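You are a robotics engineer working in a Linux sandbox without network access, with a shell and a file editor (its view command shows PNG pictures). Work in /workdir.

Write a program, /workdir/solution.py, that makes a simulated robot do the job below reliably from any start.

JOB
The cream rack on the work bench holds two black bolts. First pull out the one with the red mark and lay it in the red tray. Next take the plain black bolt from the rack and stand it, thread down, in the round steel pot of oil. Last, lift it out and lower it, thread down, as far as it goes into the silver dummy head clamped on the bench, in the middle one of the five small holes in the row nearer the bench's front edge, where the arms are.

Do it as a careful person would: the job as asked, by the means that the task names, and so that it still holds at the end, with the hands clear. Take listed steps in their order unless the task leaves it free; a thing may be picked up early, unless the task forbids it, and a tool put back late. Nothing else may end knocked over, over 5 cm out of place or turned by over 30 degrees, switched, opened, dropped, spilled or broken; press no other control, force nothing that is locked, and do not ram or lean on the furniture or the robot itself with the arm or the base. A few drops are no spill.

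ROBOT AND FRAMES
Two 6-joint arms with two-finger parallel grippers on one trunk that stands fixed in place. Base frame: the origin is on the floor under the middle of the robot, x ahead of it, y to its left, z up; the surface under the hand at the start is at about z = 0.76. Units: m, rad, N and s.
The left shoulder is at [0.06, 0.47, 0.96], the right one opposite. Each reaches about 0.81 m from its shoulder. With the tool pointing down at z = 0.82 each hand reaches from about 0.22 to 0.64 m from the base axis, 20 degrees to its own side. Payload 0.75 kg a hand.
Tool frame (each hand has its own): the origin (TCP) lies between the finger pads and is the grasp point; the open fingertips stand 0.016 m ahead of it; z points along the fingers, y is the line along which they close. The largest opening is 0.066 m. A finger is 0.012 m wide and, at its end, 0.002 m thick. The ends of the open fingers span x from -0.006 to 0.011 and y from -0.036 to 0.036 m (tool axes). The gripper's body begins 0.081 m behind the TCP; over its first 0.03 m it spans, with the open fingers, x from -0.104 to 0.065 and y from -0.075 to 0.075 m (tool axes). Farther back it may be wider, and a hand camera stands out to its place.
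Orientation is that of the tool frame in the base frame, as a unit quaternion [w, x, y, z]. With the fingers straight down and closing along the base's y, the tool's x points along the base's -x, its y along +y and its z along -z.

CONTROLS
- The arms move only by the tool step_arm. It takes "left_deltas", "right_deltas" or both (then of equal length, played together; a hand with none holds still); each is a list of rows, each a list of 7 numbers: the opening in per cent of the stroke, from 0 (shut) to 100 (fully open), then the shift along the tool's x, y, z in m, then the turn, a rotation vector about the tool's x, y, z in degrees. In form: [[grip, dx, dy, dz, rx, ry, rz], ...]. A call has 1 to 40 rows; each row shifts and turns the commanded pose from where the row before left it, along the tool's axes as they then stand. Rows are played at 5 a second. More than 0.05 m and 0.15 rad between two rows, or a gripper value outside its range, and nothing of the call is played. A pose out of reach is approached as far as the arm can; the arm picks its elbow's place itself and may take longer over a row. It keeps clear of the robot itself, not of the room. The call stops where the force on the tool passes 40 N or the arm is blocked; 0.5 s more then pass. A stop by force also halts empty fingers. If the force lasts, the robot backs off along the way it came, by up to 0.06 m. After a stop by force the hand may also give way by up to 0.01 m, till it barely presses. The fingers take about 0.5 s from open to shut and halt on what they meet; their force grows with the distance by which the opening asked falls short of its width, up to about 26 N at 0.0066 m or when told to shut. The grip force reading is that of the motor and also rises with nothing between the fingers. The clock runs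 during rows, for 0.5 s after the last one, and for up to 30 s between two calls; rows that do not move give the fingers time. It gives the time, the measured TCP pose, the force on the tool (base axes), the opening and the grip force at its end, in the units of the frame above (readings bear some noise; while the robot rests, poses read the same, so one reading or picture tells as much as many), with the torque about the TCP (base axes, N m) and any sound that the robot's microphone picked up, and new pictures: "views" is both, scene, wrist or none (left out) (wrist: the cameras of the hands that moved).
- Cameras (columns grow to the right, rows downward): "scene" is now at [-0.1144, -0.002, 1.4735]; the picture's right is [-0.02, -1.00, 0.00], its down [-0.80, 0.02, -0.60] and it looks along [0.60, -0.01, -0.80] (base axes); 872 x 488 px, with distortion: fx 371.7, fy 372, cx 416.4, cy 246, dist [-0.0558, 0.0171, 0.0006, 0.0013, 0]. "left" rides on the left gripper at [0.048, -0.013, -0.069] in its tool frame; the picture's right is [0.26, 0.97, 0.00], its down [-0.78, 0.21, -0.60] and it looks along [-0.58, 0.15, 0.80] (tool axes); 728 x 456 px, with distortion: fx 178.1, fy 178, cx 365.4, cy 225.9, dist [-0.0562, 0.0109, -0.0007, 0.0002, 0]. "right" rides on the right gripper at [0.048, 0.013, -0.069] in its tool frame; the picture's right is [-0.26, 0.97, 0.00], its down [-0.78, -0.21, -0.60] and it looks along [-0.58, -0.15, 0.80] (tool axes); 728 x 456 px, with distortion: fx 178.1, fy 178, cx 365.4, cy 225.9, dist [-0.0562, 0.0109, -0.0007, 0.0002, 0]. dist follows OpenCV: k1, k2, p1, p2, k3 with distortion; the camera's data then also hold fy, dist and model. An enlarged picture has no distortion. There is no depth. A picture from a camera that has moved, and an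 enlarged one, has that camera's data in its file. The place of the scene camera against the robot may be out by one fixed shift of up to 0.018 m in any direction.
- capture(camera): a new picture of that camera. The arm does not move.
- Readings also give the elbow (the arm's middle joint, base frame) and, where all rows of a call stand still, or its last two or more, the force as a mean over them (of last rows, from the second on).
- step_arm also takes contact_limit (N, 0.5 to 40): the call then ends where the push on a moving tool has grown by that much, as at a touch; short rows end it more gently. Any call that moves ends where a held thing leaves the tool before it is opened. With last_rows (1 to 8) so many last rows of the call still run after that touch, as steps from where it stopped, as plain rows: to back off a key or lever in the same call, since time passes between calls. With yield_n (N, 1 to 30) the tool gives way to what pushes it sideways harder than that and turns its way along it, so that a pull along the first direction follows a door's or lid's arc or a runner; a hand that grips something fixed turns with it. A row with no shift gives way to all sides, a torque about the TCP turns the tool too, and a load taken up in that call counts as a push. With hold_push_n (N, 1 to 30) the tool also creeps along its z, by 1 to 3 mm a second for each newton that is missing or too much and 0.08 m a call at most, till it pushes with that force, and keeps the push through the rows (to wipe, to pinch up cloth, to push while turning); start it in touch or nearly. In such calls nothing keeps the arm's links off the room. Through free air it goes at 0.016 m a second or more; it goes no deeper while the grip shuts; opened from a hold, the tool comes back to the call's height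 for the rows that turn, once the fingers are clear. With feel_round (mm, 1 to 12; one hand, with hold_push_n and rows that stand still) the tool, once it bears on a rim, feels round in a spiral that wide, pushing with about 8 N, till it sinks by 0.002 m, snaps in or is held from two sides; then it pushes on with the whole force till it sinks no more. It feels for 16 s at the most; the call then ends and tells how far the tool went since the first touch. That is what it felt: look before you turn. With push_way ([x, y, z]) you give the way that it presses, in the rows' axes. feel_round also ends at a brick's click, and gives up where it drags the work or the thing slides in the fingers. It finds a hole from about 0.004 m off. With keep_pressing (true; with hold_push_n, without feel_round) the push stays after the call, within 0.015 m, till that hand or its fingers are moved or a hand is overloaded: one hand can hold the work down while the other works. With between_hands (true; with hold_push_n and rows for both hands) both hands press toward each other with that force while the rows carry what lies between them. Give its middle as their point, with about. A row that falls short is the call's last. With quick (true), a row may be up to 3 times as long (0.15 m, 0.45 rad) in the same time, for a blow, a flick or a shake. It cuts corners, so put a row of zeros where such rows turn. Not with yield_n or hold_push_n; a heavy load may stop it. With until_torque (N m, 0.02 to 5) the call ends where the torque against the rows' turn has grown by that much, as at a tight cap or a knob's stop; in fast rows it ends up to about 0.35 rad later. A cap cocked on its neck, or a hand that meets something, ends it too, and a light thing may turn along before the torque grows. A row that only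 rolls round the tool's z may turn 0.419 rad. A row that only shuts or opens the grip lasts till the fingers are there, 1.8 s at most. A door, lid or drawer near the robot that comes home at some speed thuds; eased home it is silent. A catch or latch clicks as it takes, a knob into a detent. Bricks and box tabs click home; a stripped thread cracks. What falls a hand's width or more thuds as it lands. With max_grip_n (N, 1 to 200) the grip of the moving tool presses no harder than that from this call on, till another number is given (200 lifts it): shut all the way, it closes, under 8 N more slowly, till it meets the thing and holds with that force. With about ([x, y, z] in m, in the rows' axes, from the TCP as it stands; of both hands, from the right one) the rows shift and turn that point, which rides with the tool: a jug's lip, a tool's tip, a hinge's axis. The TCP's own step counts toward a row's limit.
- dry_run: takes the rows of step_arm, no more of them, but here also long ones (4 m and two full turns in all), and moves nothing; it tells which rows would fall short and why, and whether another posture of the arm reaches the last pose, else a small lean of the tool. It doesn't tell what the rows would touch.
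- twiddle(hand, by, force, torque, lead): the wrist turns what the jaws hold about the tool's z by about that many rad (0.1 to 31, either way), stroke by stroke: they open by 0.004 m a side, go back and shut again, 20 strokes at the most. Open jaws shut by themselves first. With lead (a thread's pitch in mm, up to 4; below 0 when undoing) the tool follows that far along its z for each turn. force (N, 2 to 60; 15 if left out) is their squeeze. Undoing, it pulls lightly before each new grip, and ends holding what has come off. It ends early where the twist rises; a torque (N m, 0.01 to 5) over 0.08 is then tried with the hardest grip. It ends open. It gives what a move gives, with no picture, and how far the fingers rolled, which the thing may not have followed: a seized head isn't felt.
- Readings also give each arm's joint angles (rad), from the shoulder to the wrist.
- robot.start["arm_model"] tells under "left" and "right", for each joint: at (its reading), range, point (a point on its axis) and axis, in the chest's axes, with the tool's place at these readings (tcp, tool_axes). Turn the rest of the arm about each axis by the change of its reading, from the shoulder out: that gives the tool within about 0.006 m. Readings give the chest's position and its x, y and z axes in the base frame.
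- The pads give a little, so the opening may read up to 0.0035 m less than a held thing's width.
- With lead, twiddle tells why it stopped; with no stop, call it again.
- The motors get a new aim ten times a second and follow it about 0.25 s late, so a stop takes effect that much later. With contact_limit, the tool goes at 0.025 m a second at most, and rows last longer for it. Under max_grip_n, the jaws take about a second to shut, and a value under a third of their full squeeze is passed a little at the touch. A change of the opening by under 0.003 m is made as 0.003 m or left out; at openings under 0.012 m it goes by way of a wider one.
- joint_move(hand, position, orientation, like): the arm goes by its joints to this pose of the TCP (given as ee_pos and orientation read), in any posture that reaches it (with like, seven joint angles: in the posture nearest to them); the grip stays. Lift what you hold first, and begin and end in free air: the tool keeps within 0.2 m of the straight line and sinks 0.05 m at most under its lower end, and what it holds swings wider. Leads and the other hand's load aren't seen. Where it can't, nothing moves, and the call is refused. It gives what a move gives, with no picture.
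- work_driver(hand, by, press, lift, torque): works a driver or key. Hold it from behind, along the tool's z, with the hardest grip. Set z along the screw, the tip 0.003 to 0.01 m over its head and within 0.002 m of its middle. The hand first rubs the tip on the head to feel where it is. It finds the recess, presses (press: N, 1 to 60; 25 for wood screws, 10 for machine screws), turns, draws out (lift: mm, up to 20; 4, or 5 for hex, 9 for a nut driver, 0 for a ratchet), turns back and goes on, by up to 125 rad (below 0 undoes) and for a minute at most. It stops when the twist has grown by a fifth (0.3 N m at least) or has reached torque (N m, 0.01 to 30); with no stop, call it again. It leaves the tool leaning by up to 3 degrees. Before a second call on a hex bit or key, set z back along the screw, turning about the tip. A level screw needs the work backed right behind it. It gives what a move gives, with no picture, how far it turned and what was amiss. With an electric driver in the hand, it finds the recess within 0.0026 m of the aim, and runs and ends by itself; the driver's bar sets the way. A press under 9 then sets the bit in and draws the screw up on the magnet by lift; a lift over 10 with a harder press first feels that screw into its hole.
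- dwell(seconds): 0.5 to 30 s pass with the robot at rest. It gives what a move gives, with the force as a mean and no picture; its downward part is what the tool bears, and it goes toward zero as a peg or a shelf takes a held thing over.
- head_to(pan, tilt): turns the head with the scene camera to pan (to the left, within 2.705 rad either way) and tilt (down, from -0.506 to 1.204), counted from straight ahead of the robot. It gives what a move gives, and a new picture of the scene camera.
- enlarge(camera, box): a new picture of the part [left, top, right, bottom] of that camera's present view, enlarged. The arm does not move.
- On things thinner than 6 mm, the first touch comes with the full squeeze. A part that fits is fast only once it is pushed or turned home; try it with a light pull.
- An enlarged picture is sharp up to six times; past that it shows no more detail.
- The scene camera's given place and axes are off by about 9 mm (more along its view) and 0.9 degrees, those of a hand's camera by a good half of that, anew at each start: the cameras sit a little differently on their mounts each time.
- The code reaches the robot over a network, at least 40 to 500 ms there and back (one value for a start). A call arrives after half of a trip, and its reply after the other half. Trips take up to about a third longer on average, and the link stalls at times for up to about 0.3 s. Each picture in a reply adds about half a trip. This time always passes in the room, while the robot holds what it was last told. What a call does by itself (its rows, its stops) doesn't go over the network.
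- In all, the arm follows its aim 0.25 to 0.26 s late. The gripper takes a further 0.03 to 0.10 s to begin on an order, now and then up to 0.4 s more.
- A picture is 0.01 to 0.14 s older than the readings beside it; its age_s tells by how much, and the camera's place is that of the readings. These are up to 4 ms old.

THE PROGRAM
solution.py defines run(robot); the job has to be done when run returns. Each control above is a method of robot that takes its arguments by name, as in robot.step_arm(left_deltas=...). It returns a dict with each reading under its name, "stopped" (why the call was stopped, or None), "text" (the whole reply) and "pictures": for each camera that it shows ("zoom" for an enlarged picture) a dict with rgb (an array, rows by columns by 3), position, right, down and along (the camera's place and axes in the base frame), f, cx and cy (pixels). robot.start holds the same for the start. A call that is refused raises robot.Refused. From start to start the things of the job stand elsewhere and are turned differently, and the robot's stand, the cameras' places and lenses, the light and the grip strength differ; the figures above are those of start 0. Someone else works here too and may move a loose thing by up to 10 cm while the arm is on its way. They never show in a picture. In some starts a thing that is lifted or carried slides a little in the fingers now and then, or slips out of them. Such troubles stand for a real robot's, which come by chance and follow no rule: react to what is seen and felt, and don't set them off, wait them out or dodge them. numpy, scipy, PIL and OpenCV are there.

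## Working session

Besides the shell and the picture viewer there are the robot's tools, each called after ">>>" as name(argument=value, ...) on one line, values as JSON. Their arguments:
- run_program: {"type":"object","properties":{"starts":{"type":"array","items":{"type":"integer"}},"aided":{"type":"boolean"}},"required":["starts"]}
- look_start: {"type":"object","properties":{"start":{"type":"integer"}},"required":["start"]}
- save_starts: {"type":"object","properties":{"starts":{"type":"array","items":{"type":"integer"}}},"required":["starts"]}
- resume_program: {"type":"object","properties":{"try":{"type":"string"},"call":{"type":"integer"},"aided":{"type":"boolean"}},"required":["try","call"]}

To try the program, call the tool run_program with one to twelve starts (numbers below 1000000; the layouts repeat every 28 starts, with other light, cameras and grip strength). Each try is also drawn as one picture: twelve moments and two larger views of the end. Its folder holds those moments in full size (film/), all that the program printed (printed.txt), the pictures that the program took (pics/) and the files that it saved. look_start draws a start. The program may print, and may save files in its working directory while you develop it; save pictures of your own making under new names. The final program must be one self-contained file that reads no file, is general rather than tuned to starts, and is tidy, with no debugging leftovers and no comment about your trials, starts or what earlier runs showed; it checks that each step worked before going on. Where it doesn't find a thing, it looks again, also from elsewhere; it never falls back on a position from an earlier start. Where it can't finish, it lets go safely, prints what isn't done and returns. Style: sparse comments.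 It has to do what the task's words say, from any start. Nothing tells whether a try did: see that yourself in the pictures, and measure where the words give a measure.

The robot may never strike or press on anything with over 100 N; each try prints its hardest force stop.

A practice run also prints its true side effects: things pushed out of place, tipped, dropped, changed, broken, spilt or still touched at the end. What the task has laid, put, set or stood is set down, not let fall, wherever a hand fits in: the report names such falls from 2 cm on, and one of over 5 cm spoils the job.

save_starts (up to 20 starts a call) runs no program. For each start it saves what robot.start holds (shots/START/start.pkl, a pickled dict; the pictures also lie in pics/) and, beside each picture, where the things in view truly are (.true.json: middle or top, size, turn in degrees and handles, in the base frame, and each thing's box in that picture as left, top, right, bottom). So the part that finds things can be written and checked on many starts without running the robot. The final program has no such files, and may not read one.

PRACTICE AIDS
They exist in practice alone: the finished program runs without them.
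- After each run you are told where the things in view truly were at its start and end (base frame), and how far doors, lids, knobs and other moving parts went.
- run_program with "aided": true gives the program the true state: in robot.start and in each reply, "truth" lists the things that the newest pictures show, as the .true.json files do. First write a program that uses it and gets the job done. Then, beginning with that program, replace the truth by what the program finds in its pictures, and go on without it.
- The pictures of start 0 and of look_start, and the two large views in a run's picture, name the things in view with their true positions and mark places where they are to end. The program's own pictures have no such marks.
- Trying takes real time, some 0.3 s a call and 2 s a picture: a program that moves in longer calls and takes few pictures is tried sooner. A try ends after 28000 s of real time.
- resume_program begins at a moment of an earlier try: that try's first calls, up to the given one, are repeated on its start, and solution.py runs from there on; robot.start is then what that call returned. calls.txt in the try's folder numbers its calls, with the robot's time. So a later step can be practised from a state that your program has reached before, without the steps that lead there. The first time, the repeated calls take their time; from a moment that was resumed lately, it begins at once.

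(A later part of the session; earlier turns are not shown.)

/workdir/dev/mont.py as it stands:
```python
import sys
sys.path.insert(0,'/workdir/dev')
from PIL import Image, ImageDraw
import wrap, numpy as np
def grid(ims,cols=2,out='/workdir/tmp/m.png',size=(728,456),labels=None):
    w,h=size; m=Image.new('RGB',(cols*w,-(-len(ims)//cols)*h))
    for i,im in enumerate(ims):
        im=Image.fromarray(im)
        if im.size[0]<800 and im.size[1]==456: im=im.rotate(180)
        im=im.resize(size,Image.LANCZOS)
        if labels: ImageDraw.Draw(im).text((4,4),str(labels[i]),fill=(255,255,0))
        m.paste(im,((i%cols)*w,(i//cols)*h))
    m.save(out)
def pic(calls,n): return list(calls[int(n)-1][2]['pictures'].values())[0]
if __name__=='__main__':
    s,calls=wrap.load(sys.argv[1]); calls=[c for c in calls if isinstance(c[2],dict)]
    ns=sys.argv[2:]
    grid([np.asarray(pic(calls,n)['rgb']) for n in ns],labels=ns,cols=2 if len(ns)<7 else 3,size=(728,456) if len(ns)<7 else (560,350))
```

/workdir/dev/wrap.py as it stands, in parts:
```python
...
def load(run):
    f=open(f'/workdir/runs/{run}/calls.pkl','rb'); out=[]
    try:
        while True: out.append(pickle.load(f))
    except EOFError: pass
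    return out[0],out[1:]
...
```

```bash
cd /workdir; sed -n '/bolts \[/,$p' runs/023_start9/log.txt | cut -c1-260
```

```text
#53 bolts ['plain centre [ 504.3 -264.9  837. ] tilt 0.0', 'red-marked centre [ 554.3 -308.8  837. ] tilt 0.0'] places [ 0.6335  0.0484  0.874   0.0024  0.6043 -0.2867  0.82    0.0016]
#54 found tray [392.5 135.4] -46.4 [(54, [0.388, 0.132, 0.78], -47.0)]
#55 found pot [ 366.  -207.7] 0.0 [(55, [0.363, -0.21, 0.79], 71.0)]
#55 == lay_in_tray t 103.1
#55 == pick_up t 103.1
#55 seize right cost 8.0 h 115.5 slant 30.0 az 40.0 [  7.  22. 119. -62. -32.  40.]
#56   grip right 0.028 -> 0.028
#57   travel right [  3.  13. 127. -70. -34.  46.] [ 513. -343.  907.]
#60 measure True [17.7 30. ] red-marked centre [ 554.1 -308.4  836.8] tilt 0.5 truth(#60) [ 550. -312.  837.] tilt 0
#61    ease right [ 519.3 -337.2  901.4] miss [-0.4 -0.2  0.4] [ 0.2 -0.1 -0.1]  F [-12.  -3.   3.] 
#62    glide right [ 546.7 -315.   880.7] miss [ 0.3 -0.4 -0.6] [ 0.2 -0.1 -0.1]  F [-12.  -3.   6.] 
#63   grip right 0 -> 0.0086
#63 seized red-marked centre [ 554.5 -308.9  836.8] tilt 0.5 grip h 114.9 slant 29.9 ahead 7.8 y 0.0
#64    glide right [ 547.5 -314.6  961.4] miss [ 0.3  0.1 -1.2] [-0.2 -0.   0. ] tip miss [ 0.4 -0.2 -1.2] F [  0.   0. -10.] 
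#65   travel right [52. 56. 49. 26. 48. 78.] [416. 102. 839.]
#68 measure True [23.8 41. ] red-marked centre [389.6 135.7 825.8] tilt 82.0 grip h 114.6 slant 31.8 ahead 5.6 y 0.9 truth(#68) [387. 133. 825.] tilt 84
#69 found tray [391.6 135.1] -46.4 [(69, [0.388, 0.132, 0.78], -47.0)]
#70    ease right [416.5 100.3 826.3] miss [ 0.2 -2.4 -1.6] [-0.4  0.2 -0.2] tip miss [ 0.5 -2.2 -2.1] F [-6. -7.  3.] 
#71    glide right [416.7 103.5 789.1] miss [0.4 0.8 1.1] [ 0.1 -0.2 -0.1] tip miss [0.6 1.  1. ] F [-17. -21.   6.] 
#72   grip right 0.018 -> 0.0186
#73    glide right [416.8  73.7 834.8] miss [0.4 0.8 5.7] [ 0.5 -0.4 -0.1]  F [16. 21. -7.] 
#74    glide right [415.4  72.6 873.6] miss [-1.5 -1.1 -1.1] [-0.3  0.3  0.3]  F [-2. -2. -8.] 
#75 found tray [392.1 131.9] -46.9 [(75, [0.388, 0.129, 0.78], -47.0)]
#78 measure True [24.4 45. ] red-marked centre [391.4 136.7 771.7] tilt 88.8 truth(#78) [388. 134. 771.] tilt 88
#78 == stand_in_pot t 171.2
#78 == pick_up t 171.2
#78 seize right cost 1.8 h 96.1 slant 35.0 az 50.0 [ 13.  22. 121. -70. -32.  44.]
#79   grip right 0.028 -> 0.0277
#81   travel right [  9.  13. 128. -80. -33.  51.] [ 478. -297.  892.]
#84 measure True [18.4 30. ] plain centre [ 503.8 -264.5  836.5] tilt 0.6 truth(#84) [ 500. -268.  837.] tilt 0
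#85    ease right [ 482.  -290.8  884.7] miss [0.  0.5 0.2] [-0.2 -0.3  0. ]  F [-10.  -4.   4.] 
#86    glide right [ 502.7 -265.8  861.1] miss [-0.2  0.2 -0.6] [0.1 0.1 0. ]  F [-12.  -4.   5.] 
#87   grip right 0 -> 0.009
#87 seized plain centre [ 503.6 -264.3  836.5] tilt 0.6 grip h 95.6 slant 35.1 ahead 0.8 y -0.0
#88    glide right [ 503.4 -266.1  940.1] miss [ 0.3 -0.8 -3. ] [-0.1  0.6 -0.4] tip miss [-0.6 -0.9 -3. ] F [  0.  -0. -10.] 
#89   travel right [ 29.  -6. 138. -88. -25.  69.] [ 368. -208.  950.]
#92 measure True [20.3 33. ] plain centre [ 369.1 -207.6  924.7] tilt 0.9 grip h 96.7 slant 35.3 ahead 1.1 y -1.1 truth(#92) [ 365. -210.  926.] tilt 2
#93 found pot [ 366.5 -207.3] 0.0 [(93, [0.363, -0.21, 0.79], 71.0)]
#94    glide right [ 367.7 -207.   887. ] miss [2.1 1.4 1.3] [ 0.4 -0.1  0.1] tip miss [2.3 2.1 1.3] F [2. 3. 6.] 
#95    ease right [ 365.4 -207.9  872.9] miss [-0.1  0.5  0.2] [ 0.3 -0.2  0.2] tip miss [0.3 1.  0.2] F [3. 3. 6.] 
#96    glide right [ 366.7 -208.7  859.3] miss [ 1.1 -0.3  1.1] [-0.2 -0.3 -0.2] tip miss [ 1.6 -0.6  1.1] F [3. 0. 8.] 
#97   grip right 0.016 -> 0.0158
#99   grip right 0.028 -> 0.0278
#100    glide right [ 346.9 -242.   887.4] miss [ 1.1  1.8 -0.7] [ 0.  -0.   0.1]  F [11.  5. -9.] 
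#101 found pot [ 365.3 -207.8] 0.0 [(101, [0.363, -0.21, 0.79], 71.0)]
#104 measure True [16.2 30. ] plain centre [ 368.1 -208.4  834.4] tilt 0.6 truth(#104) [ 364. -211.  835.] tilt 0
#104 == set_in_head t 222.8
#104 == pick_up t 222.8
#104 seize right cost 5.5 h 110.3 slant 35.0 az 70.1 [ 23.  11. 137. -75. -38.  39.]
#105   grip right 0.028 -> 0.0278
#106   travel right [ 16.   1. 142. -89. -40.  51.] [ 355. -250.  904.]
#109 measure True [15.5 30. ] plain centre [ 367.9 -208.3  834.4] tilt 0.6 truth(#109) [ 364. -211.  835.] tilt 0
#110    ease right [ 356.7 -241.9  897.9] miss [ 0.6 -0.1  1. ] [-0.2  0.1 -0.1]  F [-11.  -6.   4.] 
#111    glide right [ 367.1 -211.4  873.9] miss [-0.  -0.3  0.2] [-0.  -0.2 -0. ]  F [-10.  -5.   4.] 
#112   grip right 0 -> 0.0088
#112 seized plain centre [ 368.5 -208.6  834.4] tilt 0.6 grip h 110.4 slant 34.9 ahead 2.6 y 0.0
#113    glide right [ 370.2 -212.   957.5] miss [ 2.  -1.5 -0.9] [-0.6 -0.1 -0.3] tip miss [ 2.2 -2.6 -0.9] F [ -0.   0. -10.] 
#114   travel right [43. 52. 33.  6. 41. -7.] [ 585.   45. 1013.]
#117 measure True [20.9 30. ] plain centre [585.7  46.9 974.2] tilt 1.2 grip h 109.3 slant 35.9 ahead 0.9 y -0.2 truth(#117) [584.  44. 974.] tilt 1
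STOP #118 step_arm stopped in row 8 (right hand): the force on the tool passed its limit at 40 N (the readings are from after the stop); the commanded pose is now the measured one
#118    ease right [582.3  48.6 997.1] miss [-2.9  1.3  5.8] [-0.2 -0.1  0.1] tip miss [-2.7  1.   5.8] F [16. 12.  5.] stopped in row 8 (right hand): the force on the tool passed its limit at 40 N (the readings are from after the stop); the commanded pose is 
TROUBLE the right arm was stopped
#120 found tray [392.  131.8] -47.0 [(120, [0.388, 0.129, 0.78], -47.0)]
#121 found pot [ 366.3 -207.5] 0.0 [(121, [0.363, -0.21, 0.79], 71.0)]
#123 measure True [13.1 25. ] red-marked centre [391.6 136.8 771.7] tilt 89.0 truth(#123) [388. 134. 771.] tilt 88
#123 == set_in_head t 262.5
#123 == hand_over t 262.5
STOP #124 step_arm stopped in row 4 (right hand): the force on the tool passed its limit at 40 N (the readings are from after the stop); the commanded pose is now the measured one
TROUBLE the right arm was stopped on its way
#126 found tray [392.  131.9] -47.0 [(126, [0.388, 0.129, 0.78], -47.0)]
#127 found pot [ 366.5 -207.1] 0.0 [(127, [0.363, -0.21, 0.79], 71.0)]
#129 measure True [13.1 25. ] red-marked centre [391.6 136.9 771.6] tilt 89.2 truth(#129) [388. 134. 771.] tilt 88
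#129 == set_in_head t 275.9
#129 == hand_over t 275.9
#130   travel right [ 54.  25.  86.  48.  28. -59.] [362.  59. 978.]
#133 measure True [16.9 34. ] plain centre [360.9  59.6 936.6] tilt 2.3 grip h 112.0 slant 34.8 ahead 1.9 y 0.3 truth(#133) [359.  57. 939.] tilt 2
#133 seize left cost 11.5 h 65.5 slant 30.0 az -71.1 [-46.  11. 120.  68. -23. -54.]
#134   grip left 0.028 -> 0.028
#135   travel left [-41.   5. 127.  70. -27. -53.] [345. 103. 954.]
#138 measure True [18.4 33. ] plain centre [360.7  59.7 935.8] tilt 1.6 grip h 108.4 slant 36.1 ahead 1.9 y -0.2 truth(#138) [358.  57. 935.] tilt 2
#139    ease left [348.2  95.4 949.9] miss [-0.   0.5 -0.1] [-0.2  0.1  0. ]  F [-7. 11.  1.] 
#140    glide left [359.9  62.  930.1] miss [ 0.3 -0.  -0.1] [-0.  -0.1 -0. ]  F [-8. 11.  3.] 
#141   grip left 0 -> 0.0086
#142   grip right 0.028 -> 0.0278
#142 seized plain centre [360.4  59.4 935. ] tilt 1.4 grip h 65.7 slant 30.3 ahead 1.4 y -0.0
#143    glide right [356.   19.7 995.5] miss [ 1.9  0.9 -7. ] [-0.3  0.5 -0.5]  F [11. 15. -2.] 
#144   travel right [ 13. -29. 111.  -0.  89.   1.] [ 292. -414. 1099.]
#144 == hand_over t 314.8
#145   travel left [-42.  14. 115.  86. -31. -62.] [359.  61. 943.]
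#148 measure True [14.3 28. ] plain centre [360.9  58.6 947.6] tilt 0.8 grip h 67.3 slant 31.3 ahead 2.3 y 1.1 truth(#148) [358.  56. 948.] tilt 0
#148 seize right cost 7.3 h 110.3 slant 35.0 az 99.7 [ 48.  30.  76.  58.  50. -82.]
#149   grip right 0.028 -> 0.0278
#150   travel right [ 44.  25.  81.  54.  54. -79.] [ 370.   16. 1006.]
#153 measure True [13.6 30. ] plain centre [362.   58.1 952.3] tilt 1.6 grip h 66.1 slant 31.2 ahead 2.2 y 1.4 truth(#153) [360.  56. 951.] tilt 0
#154    ease right [ 368.8   24.6 1005.3] miss [ 2.1  1.2 -9.9] [-0.6  0.2 -0.2]  F [-13. -13.  -2.] 
#155    glide right [361.4  54.6 986.9] miss [-0.1 -0.8 -4.8] [-0.5  0.3  0.4]  F [-12. -15.  -0.] 
#156    glide right [ 366.9   23.3 1013. ] miss [ 0.3 -0.1 -2.2] [-0.1  0.3  0.1]  F [14. 16. -0.] 
#157    ease right [ 367.1   23.7 1013.1] miss [ 0.4  0.3 -2. ] [-0.1 -0.  -0.1]  F [-12. -13.  -1.] 
#158    glide right [362.3  55.3 991.3] miss [ 0.7 -0.1 -0.4] [0.  0.3 0. ]  F [-11. -15.   0.] 
#159   grip right 0 -> 0.009
#160   grip left 0.028 -> 0.0275
#160 seized plain centre [362.5  58.2 954.3] tilt 1.6 grip h 107.5 slant 34.8 ahead 2.2 y 0.0
#161    glide left [353.9 103.  974.5] miss [-0.2 -0.3 -0.2] [-0.1 -0.  -0.1]  F [ 10. -11.  -5.] 
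#163   travel left [-12. -30. 110.   0.  89.  -0.] [ 291.  424. 1101.]
#164   travel right [43. 52. 33.  7. 41. -8.] [ 584.   46. 1008.]
#167 measure True [20.4 30. ] plain centre [585.9  47.2 968.8] tilt 1.5 grip h 110.5 slant 36.3 ahead 0.7 y -0.1 truth(#167) [584.  44. 969.] tilt 0
STOP #168 step_arm stopped in row 7 (right hand): the force on the tool passed its limit at 40 N (the readings are from after the stop); the commanded pose is now the measured one
#168    ease right [582.1  50.6 995.2] miss [-3.4  3.2  2.7] [-0.2  0.2  0. ] tip miss [-3.7  2.7  2.7] F [15. 13.  5.] stopped in row 7 (right hand): the force on the tool passed its limit at 40 N (the readings are from after the stop); the commanded pose is 
TROUBLE the right arm was stopped
#170 found tray [392.  131.8] -47.0 [(170, [0.388, 0.129, 0.78], -47.0)]
#171 found pot [ 366.4 -207.3] 0.0 [(171, [0.363, -0.21, 0.79], 71.0)]
#173 measure True [13.1 25. ] red-marked centre [391.7 136.9 771.5] tilt 89.4 truth(#173) [388. 134. 771.] tilt 88
#173 == set_in_head t 375.9
#173 == hand_over t 375.9
STOP #174 step_arm stopped in row 4 (right hand): the force on the tool passed its limit at 40 N (the readings are from after the stop); the commanded pose is now the measured one
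TROUBLE the right arm was stopped on its way
```

```bash
cd /workdir; sed -n '/== stand_in_pot/,$p' runs/023_start10/log.txt | cut -c1-220 | head -90
```

```text
#82 == stand_in_pot t 174.8
#82 == pick_up t 174.8
#82 seize right cost 1.8 h 103.1 slant 50.0 az 60.0 [ 14.  20. 112.  60.  33. -94.]
#83   grip right 0.028 -> 0.0279
#85   travel right [ 10.  11. 115.  53.  36. -86.] [ 477. -298.  910.]
#88 measure True [18.8 30. ] plain centre [ 494.6 -268.2  837.4] tilt 0.6 truth(#88) [ 500. -268.  837.] tilt 0
#89    ease right [ 480.6 -292.4  901.8] miss [0.9 0.3 1.8] [-0.2 -0.1  0.1]  F [-12.  -4.   3.] 
#90    glide right [ 491.9 -269.3  869.7] miss [-1.1  1.1  0.3] [-0.1 -0.1  0.1]  F [-13.  -4.   4.] 
#91   grip right 0 -> 0.0093
#91 seized plain centre [ 494.2 -268.   837.4] tilt 0.8 grip h 104.0 slant 49.8 ahead 1.0 y -0.0
#92    glide right [ 492.3 -268.8  950.6] miss [-0.6  0.4 -1.7] [-0.3  0.5  0.1] tip miss [-1.6 -0.1 -1.8] F [ 4.  2. -8.] 
#93   travel right [ 28.   5. 113.  44.  37. -69.] [ 414. -186.  958.]
#96 measure True [18.8 33. ] plain centre [ 413.4 -183.8  924.8] tilt 1.1 grip h 104.5 slant 48.8 ahead 2.2 y 1.0 truth(#96) [ 419. -184.  926.] tilt 0
#97 found pot [ 415.7 -182.1] 0.0 [(97, [0.42, -0.184, 0.79], 8.0)]
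#98    glide right [ 415.3 -184.6  893.9] miss [0.2 0.9 0.4] [-0.1  0.2 -0.1] tip miss [-0.2  0.7  0.4] F [2. 2. 4.] 
#99    ease right [ 414.3 -186.2  878. ] miss [-0.9 -0.7 -2.5] [0.2 0.1 0. ] tip miss [-1.  -0.4 -2.5] F [2. 2. 5.] 
#100    ease right [ 415.7 -184.6  882.2] miss [0.6 0.9 1.7] [ 0.2 -0.  -0. ] tip miss [0.6 1.2 1.8] F [3. 1. 5.] 
#101    ease right [ 415.3 -186.   880.6] miss [ 0.1 -0.5  0.1] [-0. -0. -0.] tip miss [ 0.1 -0.6  0.1] F [2. 2. 5.] 
#102    glide right [ 416.7 -184.8  867.7] miss [1.5 0.7 1.8] [ 0.4 -0.2 -0.2] tip miss [1.9 1.4 1.8] F [ 3. -0.  8.] 
#103   grip right 0.016 -> 0.0162
#105   grip right 0.028 -> 0.0282
#106    glide right [ 407.3 -216.2  901. ] miss [ 2.3  1.1 -1.1] [-0.1  0.   0.1]  F [12.  8. -6.] 
#108 found pot [ 412.2 -186.8] 0.0 [(108, [0.42, -0.184, 0.79], 7.0)]
#111 measure False [ 5.1 29. ] plain centre [ 417.6 -180.8  835. ] tilt 0.0 truth(#111) [ 431. -166.  813.] tilt 49
#112 measure False [ 2.5 15. ] plain centre [ 417.6 -180.8  835. ] tilt 0.0 truth(#112) [ 431. -166.  813.] tilt 49
#113   travel right [ 12. -29. 110.   1.  89.  -1.] [ 285. -421. 1099.]
#115 measure False [ 2.7 15. ] plain centre [ 417.6 -180.8  835. ] tilt 0.0 truth(#115) [ 431. -166.  813.] tilt 49
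#117 measure False [ 2. 15.] plain centre [ 417.6 -180.8  835. ] tilt 0.0 truth(#117) [ 431. -166.  813.] tilt 49
#119 measure False [ 2. 15.] plain centre [ 417.6 -180.8  835. ] tilt 0.0 truth(#119) [ 431. -166.  813.] tilt 49
#120   grip right 0.066 -> 0.066
#121   travel right [39.  5. 79.  1. 87. -1.] [ 379. -212. 1090.]
#124   travel right [ 12. -30. 111.   1.  90.  -1.] [ 282. -421. 1097.]
#124 measure True [ 5.2 15. ] plain centre [ 418.9 -182.   835. ] tilt 3.2 truth(#123) [ 431. -166.  813.] tilt 49
#124 == set_in_head t 252.6
#124 == pick_up t 252.6
#124 seize right cost 4.4 h 110.3 slant 35.0 az 67.8 [ 24.  17. 127. -75. -36.  40.]
#125   grip right 0.028 -> 0.0279
#126   travel right [ 16.  -4. 126. -40.   1.  16.] [ 502. -345.  993.]
#129 measure False [ 2.3 15. ] plain centre [ 418.9 -182.   835. ] tilt 3.2 truth(#129) [ 431. -166.  813.] tilt 49
TROUBLE the plain bolt is not where it was
#130    glide right [ 446.  -439.8 1150.1] miss [-15.6 -84.6 129.6] [-16.2 -16.3 -39.5]  F [13.  5.  3.] 
#131   travel right [ 52. -19.  93. -32. 112.  66.] [ 266. -364. 1175.]
#134 found tray [322.1  67. ] 74.4 [(123, [0.327, 0.067, 0.78], -105.0)]
#135 found pot [ 414.  -184.6] 0.0 [(135, [0.42, -0.184, 0.79], 7.0)]
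#137 measure True [14.3 25. ] red-marked centre [311.7  68.7 770.5] tilt 87.8 truth(#137) [316.  69. 771.] tilt 88
#137 == search plain centre [ 418.9 -182.   835. ] tilt 3.2
  fit_resting ['scene'] [14.7 25. ] [[568.0, 43.0, 879.0], [463.0, 39.0, 975.0]]
#140   grip left 0.066 -> 0.066
#141   travel left [-43.  24.  56.   0.  75.   0.] [ 461.   92. 1080.]
#144   travel left [-12. -29. 111.  -0.  89.  -0.] [ 284.  419. 1097.]
  fit_resting ['scene', 'left'] [ 8.8 50. ] None
#145   grip right 0.066 -> 0.066
#146   travel right [48. 18. 76.  1. 46. -1.] [ 441.  -42. 1054.]
#149   travel right [ 12. -29. 112.   1.  88.  -1.] [ 286. -422. 1090.]
  fit_resting ['scene', 'left', 'right'] [5. 9.] None
  fit_resting ['scene'] [14.6 25. ] [[378.0, -170.0, 825.0], [308.0, -126.0, 940.0]]
#152   grip right 0.066 -> 0.066
#153   travel right [48.  1. 92.  1. 77. -1.] [ 321. -175. 1046.]
#156   travel right [ 13. -29. 111.   1.  88.  -0.] [ 285. -420. 1092.]
  fit_resting ['scene', 'right'] [ 4.8 22. ] None
#157   grip left 0.066 -> 0.066
#158   travel left [-65.  36.  44.   0.  74.  -0.] [ 312.  -78. 1037.]
#161   travel left [-12. -29. 111.  -0.  89.  -0.] [ 285.  419. 1097.]
  fit_resting ['scene', 'right', 'left'] [ 7.2 41. ] None
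  fit_resting ['scene'] [14.9 25. ] [[379.0, -169.0, 825.0], [305.0, -128.0, 939.0]]
#164   grip right 0.066 -> 0.066
#165   travel right [48.  1. 92.  1. 77. -1.] [ 321. -176. 1046.]
#168   travel right [ 12. -29. 112.   1.  88.  -1.] [ 285. -421. 1089.]
  fit_resting ['scene', 'right'] [ 5.4 22. ] None
#169   grip left 0.066 -> 0.066
#170   travel left [-66.  38.  41.   0.  76.  -0.] [ 311.  -82. 1036.]
#173   travel left [-12. -29. 111.   0.  89.   0.] [ 286.  420. 1097.]
  fit_resting ['scene', 'right', 'left'] [ 6.5 38. ] None
  fit_resting ['scene'] [14.9 25. ] [[381.0, -167.0, 825.0], [302.0, -131.0, 938.0]]
#176   grip right 0.066 -> 0.066
#177   travel right [48.  1. 92.  1. 77. -1.] [ 321. -177. 1046.]
#180   travel right [ 12. -29. 111.   1.  88.  -1.] [ 286. -421. 1091.]
  fit_resting ['scene', 'right'] [ 8.9 30. ] None
#181   grip left 0.066 -> 0.066
#182   travel left [-66.  37.  42.  -0.  75.  -0.] [ 309.  -81. 1035.]
#185   travel left [-12. -29. 111.   0.  89.   0.] [ 285.  420. 1097.]
  fit_resting ['scene', 'right', 'left'] [ 6.8 40. ] None
  fit_resting ['scene'] [14.8 25. ] [[379.0, -168.0, 825.0], [305.0, -129.0, 940.0]]
#188   grip right 0.066 -> 0.066
#189   travel right [48.  1. 92.  1. 77. -0.] [ 321. -176. 1046.]
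#192   travel right [ 12. -29. 112.   1.  88.  -1.] [ 283. -421. 1091.]
  fit_resting ['scene', 'right'] [ 8.8 34. ] None
#193   grip left 0.066 -> 0.066
#194   travel left [-65.  37.  42.  -0.  76.  -0.] [ 311.  -80. 1037.]
#197   travel left [-12. -29. 111.   0.  88.   0.] [ 287.  419. 1096.]
```

```bash
cd /workdir; python dev/mont.py 023_start10 110 111 123 138 139 150; python - <<'E'
import sys; sys.path.insert(0,'dev')
from wrap import *
s,c=load('023_start10')
for n in (125,126,130,131,132):
    print(n,c[n-1][0],len(c[n-1][1].get('right_deltas',[])),c[n-1][2]['text'][:700].replace('\n',' | '))
E
sed -n '/#197/,$p' runs/023_start10/log.txt | grep -v "grip\|travel" | cut -c1-200 | head -30
```

```text
125 step_arm 3 t: 255.5 | left_ee_pos: [0.2882, 0.4204, 1.0997] | left_orientation: [0.086, 0.103, 0.991, -0.011] | left_contact_force: [-0.5, -0.1, -0.7] | left_mean force: [0.25, 0.06, 0.03] | left_ft_torque: [0.01, 0.05, 0.0] | left_width: 0.066 | left_gripper_force: 0.1 | left_joint angles: [0.213, -0.52, 0.0, 1.936, 0.002, 1.553, 0.007] | left_elbow: [-0.0348, 0.4909, 1.2499] | right_ee_pos: [0.2867, -0.4188, 1.0991] | right_orientation: [0.08, -0.112, 0.99, 0.016] | right_contact_force: [8.3, 2.5, 6.0] | right_mean force: [8.92, 3.57, 6.19] | right_ft_torque: [-0.1, 0.04, -0.06] | right_width: 0.0279 | right_gripper_force: 0.0 | right_joint angles: [0.208, -0.517, 0.0, 1.934, 0.016, 1.562, -0.016] | right_elbow: [-0.0341, -0.49, 1.25] | 
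126 step_arm 31 t: 260.3 | left_ee_pos: [0.2882, 0.4204, 1.0997] | left_orientation: [0.086, 0.103, 0.991, -0.011] | left_contact_force: [0.0, -0.1, 0.1] | left_ft_torque: [0.02, 0.0, 0.0] | left_width: 0.066 | left_gripper_force: 0.0 | left_joint angles: [0.213, -0.52, 0.0, 1.936, 0.002, 1.553, 0.007] | left_elbow: [-0.0348, 0.4909, 1.2499] | right_ee_pos: [0.5037, -0.3419, 0.9975] | right_orientation: [0.479, -0.302, 0.823, -0.037] | right_contact_force: [1.2, 2.2, 3.0] | right_ft_torque: [-0.04, -0.01, 0.01] | right_width: 0.0279 | right_gripper_force: 0.0 | right_joint angles: [0.284, -0.07, 0.0, 2.197, -0.698, 0.014, 0.276] | right_elbow: [0.0971, -0.4592, 1.2629] | right hand out of reach, approached as far as the arm can: row 19 (row
130 step_arm 12 t: 266.5 | left_ee_pos: [0.2882, 0.4204, 1.0997] | left_orientation: [0.086, 0.103, 0.991, -0.011] | left_contact_force: [-0.1, -0.5, 0.1] | left_ft_torque: [-0.01, 0.02, -0.02] | left_width: 0.066 | left_gripper_force: 0.1 | left_joint angles: [0.213, -0.52, 0.0, 1.936, 0.002, 1.553, 0.007] | left_elbow: [-0.0348, 0.4909, 1.2499] | right_ee_pos: [0.4483, -0.4348, 1.1494] | right_orientation: [0.495, -0.067, 0.795, -0.344] | right_contact_force: [12.7, 5.0, 3.3] | right_ft_torque: [0.03, -0.11, 0.39] | right_width: 0.0279 | right_gripper_force: 0.0 | right_joint angles: [0.534, -0.314, 0.0, 2.086, -1.365, 1.028, 0.946] | right_elbow: [0.0291, -0.4878, 1.2642] | right joints allow a turn about the tool's z of: [2.094, -4.014]
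131 step_arm 26 t: 272.4 | left_ee_pos: [0.2882, 0.4204, 1.0997] | left_orientation: [0.086, 0.103, 0.991, -0.011] | left_contact_force: [0.6, -0.4, 0.4] | left_ft_torque: [0.02, 0.02, 0.04] | left_width: 0.066 | left_gripper_force: 0.1 | left_joint angles: [0.213, -0.52, 0.0, 1.936, 0.002, 1.553, 0.007] | left_elbow: [-0.0348, 0.4909, 1.2499] | right_ee_pos: [0.269, -0.3586, 1.1753] | right_orientation: [0.198, 0.208, 0.942, -0.175] | right_contact_force: [-0.7, 1.2, -6.7] | right_ft_torque: [-0.27, 0.15, -0.23] | right_width: 0.0279 | right_gripper_force: 0.0 | right_joint angles: [0.916, -0.339, 0.0, 1.625, -0.557, 1.96, 1.161] | right_elbow: [0.0329, -0.505, 1.2631] | right joints allow a turn about the tool's z of: [1.745, -4.189] | ches
132 joint_move 0 t: 273.2 | left_ee_pos: [0.2882, 0.4204, 1.0997] | left_orientation: [0.086, 0.103, 0.991, -0.011] | left_contact_force: [-0.6, 0.7, 0.4] | left_ft_torque: [-0.02, -0.04, 0.01] | left_width: 0.066 | left_gripper_force: 0.1 | left_joint angles: [0.213, -0.52, 0.0, 1.936, 0.002, 1.553, 0.007] | left_elbow: [-0.0348, 0.4909, 1.2499] | right_ee_pos: [0.2683, -0.3576, 1.174] | right_orientation: [0.193, 0.203, 0.945, -0.171] | right_contact_force: [-0.7, 2.7, 8.2] | right_ft_torque: [-0.25, 0.15, -0.23] | right_width: 0.0279 | right_gripper_force: 0.0 | right_joint angles: [0.911, -0.34, 0.0, 1.625, -0.543, 1.957, 1.148] | right_elbow: [0.0329, -0.505, 1.2631] | chest position: [0.0001, 0.0, 0.96] | chest axes: [[1.0, 0.0, 0.0], [0
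  fit_resting ['scene', 'right', 'left'] [14.6 42. ] [[365.0, -162.0, 880.0], [450.0, -193.0, 770.0]]
#197 searched plain centre [ 407.5 -177.5  825. ] tilt 140.3 truth(#196) [ 431. -166.  813.] tilt 49
#197 == set_in_head t 428.3
#197 == pick_up t 428.3
TROUBLE no hand can get at the plain bolt
#200 found tray [322.1  67. ] 74.4 [(196, [0.327, 0.067, 0.78], -105.0)]
#201 found pot [ 412.4 -185.2] 0.0 [(201, [0.42, -0.184, 0.79], 7.0)]
#203 measure True [ 8.6 14. ] plain centre [ 407.3 -178.1  825. ] tilt 140.1 truth(#203) [ 431. -166.  813.] tilt 49
#205 measure True [14.3 25. ] red-marked centre [311.8  68.7 770.4] tilt 87.7 truth(#205) [316.  69. 771.] tilt 88
#205 == set_in_head t 442.1
#205 == pick_up t 442.1
TROUBLE no hand can get at the plain bolt
#208 found tray [322.1  67. ] 74.4 [(196, [0.327, 0.067, 0.78], -105.0)]
#209 found pot [ 412.2 -186.3] 0.0 [(209, [0.42, -0.184, 0.79], 7.0)]
#211 measure True [ 8.6 14. ] plain centre [ 407.7 -177.5  825.1] tilt 140.0 truth(#211) [ 431. -166.  813.] tilt 49
#213 measure True [14.3 25. ] red-marked centre [311.8  68.7 770.4] tilt 87.7 truth(#213) [316.  69. 771.] tilt 88
#213 == set_in_head t 455.7
#213 == pick_up t 455.7
TROUBLE no hand can get at the plain bolt
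#216 found tray [322.1  67. ] 74.4 [(196, [0.327, 0.067, 0.78], -105.0)]
#217 found pot [ 413.  -184.8] 0.0 [(217, [0.42, -0.184, 0.79], 7.0)]
#219 measure True [ 8.4 14. ] plain centre [ 406.7 -177.3  824.3] tilt 139.3 truth(#219) [ 431. -166.  813.] tilt 49
#221 measure True [14.3 25. ] red-marked centre [311.8  68.8 770.4] tilt 87.7 truth(#221) [316.  69. 771.] tilt 88
#221 == set_in_head t 468.6
#221 == pick_up t 468.6
TROUBLE no hand can get at the plain bolt
#225 found tray [322.1  67. ] 74.4 [(196, [0.327, 0.067, 0.78], -105.0)]
#226 found pot [ 412.2 -186.3] 0.0 [(226, [0.42, -0.184, 0.79], 7.0)]
#228 measure True [ 8.2 14. ] plain centre [ 406.6 -177.8  824.4] tilt 139.1 truth(#228) [ 431. -166.  813.] tilt 49
#230 measure True [14.3 25. ] red-marked centre [311.8  68.8 770.3] tilt 87.6 truth(#230) [316.  69. 771.] tilt 88
```

View /workdir/tmp/m.png

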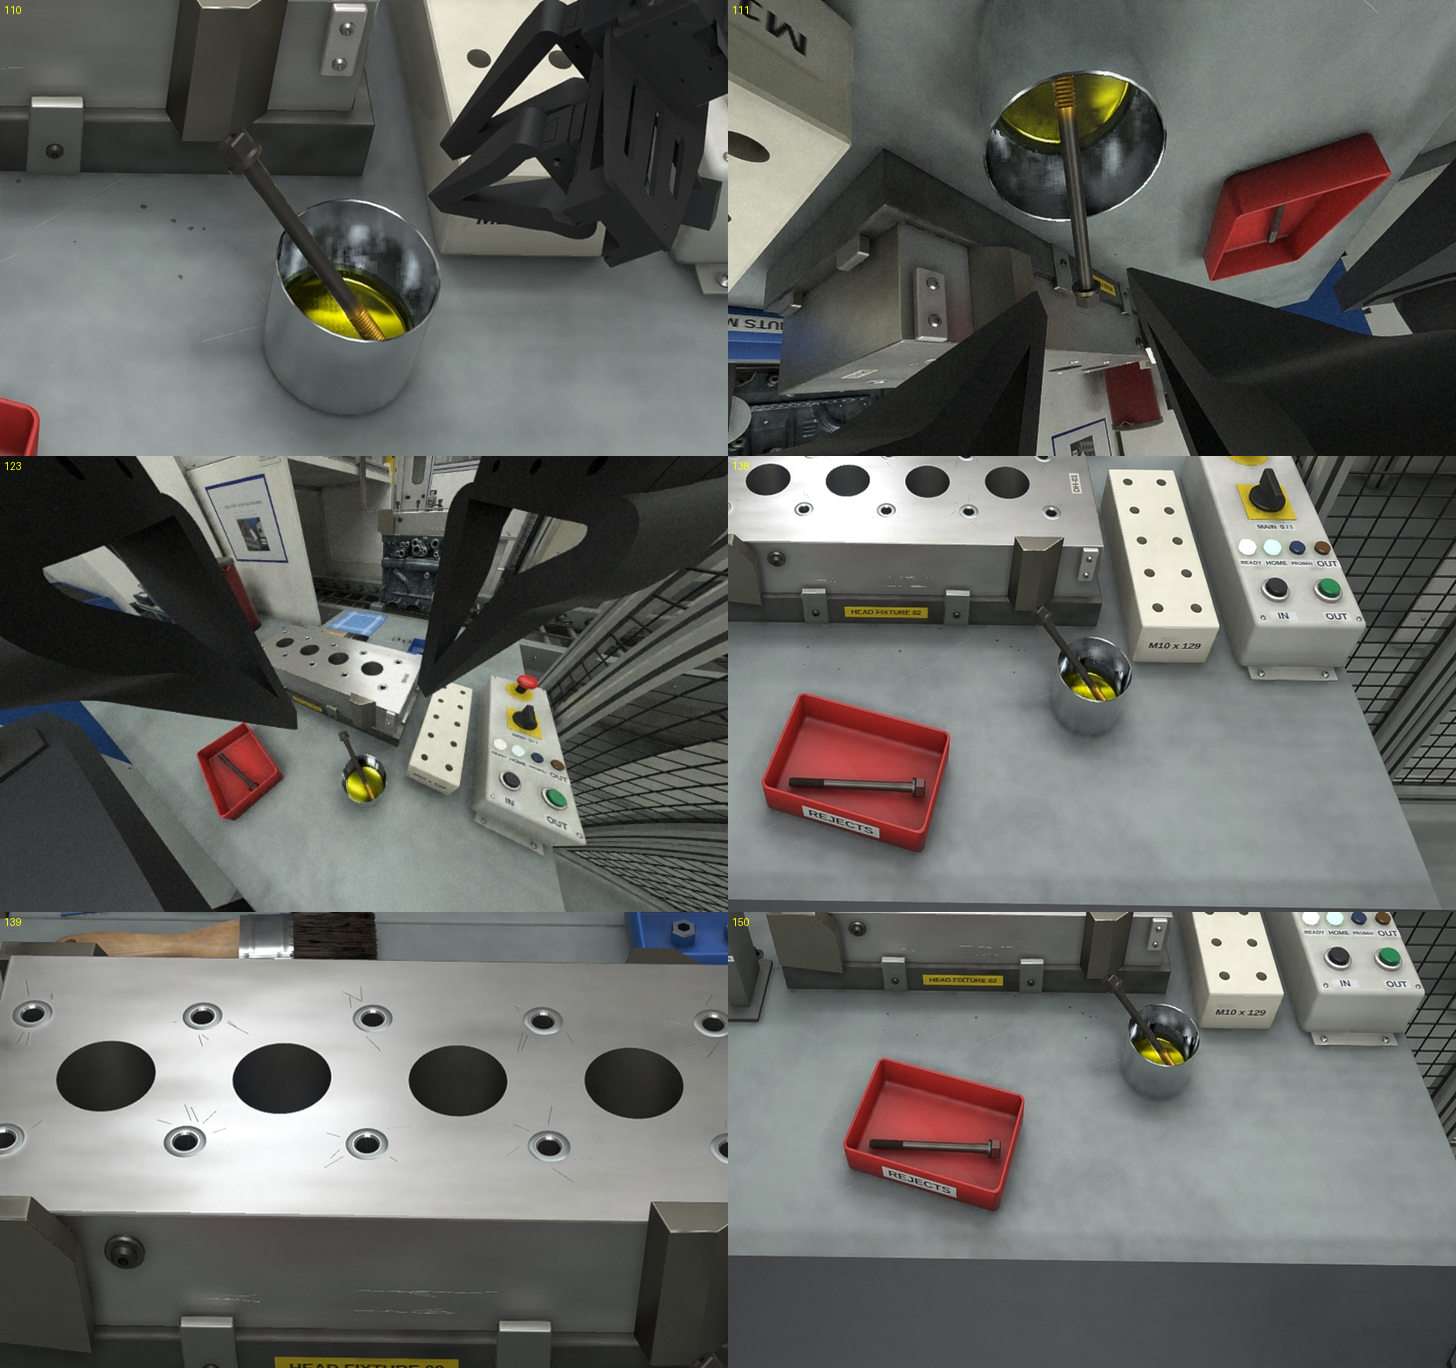

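```bash
cd /workdir; python - <<'E'
import sys; sys.path.insert(0,'dev')
from wrap import *
import glob,os,re,collections
s,c=load('023_start10')
r=c[125][2]
print(r['text'][690:]); print(r.keys()); print(np.array(c[125][1]['right_deltas']).round(3))
seen=collections.Counter()
for d in sorted(glob.glob('runs/02*')):
    if not os.path.exists(d+'/calls.pkl'): continue
    s,c=load(d[5:])
    for i,(n,k,r) in enumerate(c):
        if isinstance(r,dict):
            for l in r['text'].split('\n'):
                key=re.sub(r'[-\d.\[\], ]+',' ',l)[:70]
                seen[key]+=1
                if 'reach' in l or 'sound' in l: print(d,i+1,l[:300])
print(seen)
E
```

```text
ow 19 (row 19: the arm can't take that pose from this posture; short by 0.012 m and 0.052 rad)
right joints allow a turn about the tool's z of: [4.538, -4.363]
chest position: [0.0001, 0.0, 0.96]
chest axes: [[1.0, 0.0, 0.0], [0.0, 1.0, 0.0], [0.0, 0.0, 1.0]]
head pan, tilt: [-0.002, 0.85]
dict_keys(['stopped', 'text', 't', 'left_ee_pos', 'left_orientation', 'left_contact_force', 'left_ft_torque', 'left_width', 'left_gripper_force', 'left_joint angles', 'left_elbow', 'right_ee_pos', 'right_orientation', 'right_contact_force', 'right_ft_torque', 'right_width', 'right_gripper_force', 'right_joint angles', 'right_elbow', 'right hand out of reach, approached as far as the arm can', "right joints allow a turn about the tool's z of", 'chest position', 'chest axes', 'head pan, tilt', 'truth', 'pictures'])
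[[42.424 -0.006 -0.     0.01   0.117  0.622 -0.325]
 [42.424 -0.006 -0.004  0.004  1.143 -0.945  0.511]
 [42.424 -0.006 -0.004  0.004  1.274 -1.088  0.518]
 [42.424 -0.007 -0.004  0.005  1.458 -1.296  0.524]
 [42.424 -0.009 -0.005  0.006  1.674 -1.567  0.507]
 [42.424 -0.01  -0.005  0.007  1.894 -1.895  0.444]
 [42.424 -0.011 -0.005  0.008  2.082 -2.273  0.313]
 [42.424 -0.012 -0.005  0.01   2.198 -2.688  0.096]
 [42.424 -0.013 -0.004  0.011  2.195 -3.125 -0.214]
 [42.424 -0.014 -0.003  0.012  2.03  -3.556 -0.608]
 [42.424 -0.014 -0.     0.013  1.67  -3.951 -1.062]
 [42.424 -0.014  0.003  0.014  1.101 -4.271 -1.533]
 [42.424 -0.013  0.006  0.014  0.335 -4.48  -1.97 ]
 [42.424 -0.011  0.01   0.013 -0.585 -4.546 -2.319]
 [42.424 -0.009  0.013  0.013 -1.591 -4.455 -2.534]
 [42.424 -0.007  0.017  0.012 -2.595 -4.208 -2.59 ]
 [42.424 -0.005  0.02   0.011 -3.511 -3.829 -2.485]
 [42.424 -0.002  0.022  0.009 -4.261 -3.357 -2.24 ]
 [42.424 -0.     0.023  0.008 -4.793 -2.836 -1.894]
 [42.424  0.001  0.023  0.007 -5.082 -2.314 -1.496]
 [42.424  0.002  0.023  0.006 -5.135 -1.825 -1.094]
 [42.424  0.003  0.021  0.005 -4.979 -1.396 -0.726]
 [42.424  0.004  0.02   0.004 -4.659 -1.039 -0.417]
 [42.424  0.004  0.018  0.004 -4.228 -0.755 -0.18 ]
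 [42.424  0.004  0.015  0.003 -3.741 -0.539 -0.012]
 [42.424  0.003  0.013  0.003 -3.25  -0.381  0.096]
 [42.424  0.003  0.011  0.002 -2.801 -0.269  0.158]
 [42.424  0.003  0.01   0.002 -2.432 -0.192  0.193]
 [42.424  0.003  0.009  0.002 -2.174 -0.141  0.215]
 [42.424  0.002  0.008  0.002 -2.048 -0.108  0.238]
 [42.424  0.     0.     0.     0.     0.     0.   ]]
runs/023_start10 126 right hand out of reach, approached as far as the arm can: row 19 (row 19: the arm can't take that pose from this posture; short by 0.012 m and 0.052 rad)
Counter({'t: ': 1694, 'left_ee_pos: ': 1694, 'left_orientation: ': 1694, 'left_contact_force: ': 1694, 'left_ft_torque: ': 1694, 'left_width: ': 1694, 'left_gripper_force: ': 1694, 'left_joint angles: ': 1694, 'left_elbow: ': 1694, 'right_ee_pos: ': 1694, 'right_orientation: ': 1694, 'right_contact_force: ': 1694, 'right_ft_torque: ': 1694, 'right_width: ': 1694, 'right_gripper_force: ': 1694, 'right_joint angles: ': 1694, 'right_elbow: ': 1694, 'chest position: ': 1694, 'chest axes: ': 1694, 'head pan tilt: ': 1694, "right joints allow a turn about the tool's z of: ": 718, 'left_mean force: ': 639, 'right_mean force: ': 639, ' times; it has an f cx and cy of its own': 545, "left joints allow a turn about the tool's z of: ": 437, 'taken': 246, 'stops so far: the hardest at N': 44, 'stopped in row (right hand): the force on the tool passed its limit at': 4, 'right hand out of reach approached as far as the arm can: row (row : t': 1})
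```

```bash
cd /workdir; grep -h REFUSED runs/*/log.txt | cut -c1-400 | sort | uniq -c | sort -rn | head; sed -n '/#174/,$p' runs/023_start9/log.txt | head -20 | cut -c1-200; for k in 8 11 12 13; do echo; grep -E "seize |TROUB|STOP|learn|== hand" runs/023_start$k/log.txt | cut -c1-200; done
```

```text
     45 REFUSED joint_move it found no way there; nothing moved
STOP #174 step_arm stopped in row 4 (right hand): the force on the tool passed its limit at 40 N (the readings are from after the stop); the commanded pose is now the measured one
TROUBLE the right arm was stopped on its way

#55 seize right cost 4.4 h 110.3 slant 35.0 az 70.0 [   0.   31.  100.   72.   54. -118.]
#79 seize right cost 1.8 h 96.1 slant 35.0 az 50.0 [ 13.  21. 122. -70. -32.  43.]
#111 seize right cost 4.8 h 110.3 slant 35.0 az 69.8 [ 24.   2. 152. -67. -40.  30.]
#133   learn scene True
#133   learn right True
#142   learn scene True
#142   learn right True
#146   learn scene True
#146   learn right True
#153   learn scene True
#153   learn right True
#160   learn scene True
#160   learn right True

#71 seize right cost 5.8 h 110.3 slant 35.0 az 70.0 [   6.   32.   98.   74.   50. -116.]
#95 seize right cost 1.7 h 103.1 slant 50.0 az 60.0 [ 19.  22. 108.  57.  30. -86.]
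#122 seize left cost 3.0 h 110.3 slant 35.0 az -99.9 [-51.  47.  68. -65.  43.  91.]
#140   learn scene True
#140   learn left True
#146   learn scene True
#146   learn left True

#55 seize right cost 12.0 h 110.3 slant 35.0 az 70.0 [  -1.   30.  101.   72.   54. -119.]
#64 == hand_over t 128.3
#68 seize left cost 7.6 h 68.6 slant 25.0 az -70.2 [-44.  11. 124.  55. -28. -40.]
#95 seize right cost 1.9 h 96.1 slant 35.0 az 50.0 [ 12.  21. 123. -70. -33.  42.]
#121 seize right cost 4.6 h 110.3 slant 35.0 az 70.1 [ 16.   1. 154. -74. -44.  30.]
#141   learn scene True
#141   learn right True
#149   learn scene True
#149   learn right True
#160   learn scene True
#160   learn right True
#168   learn scene True
#168   learn right True

#55 seize right cost 9.1 h 115.5 slant 30.0 az 50.0 [ 18.  28. 109. -68. -30.  48.]
#79 seize right cost 1.5 h 103.1 slant 50.0 az 60.0 [ 27.  26. 100.  50.  27. -74.]
#105 seize left cost 3.3 h 110.3 slant 35.0 az -129.6 [-45.  39.  84. -62.  68. 117.]
#123   learn scene True
#123   learn left True
```

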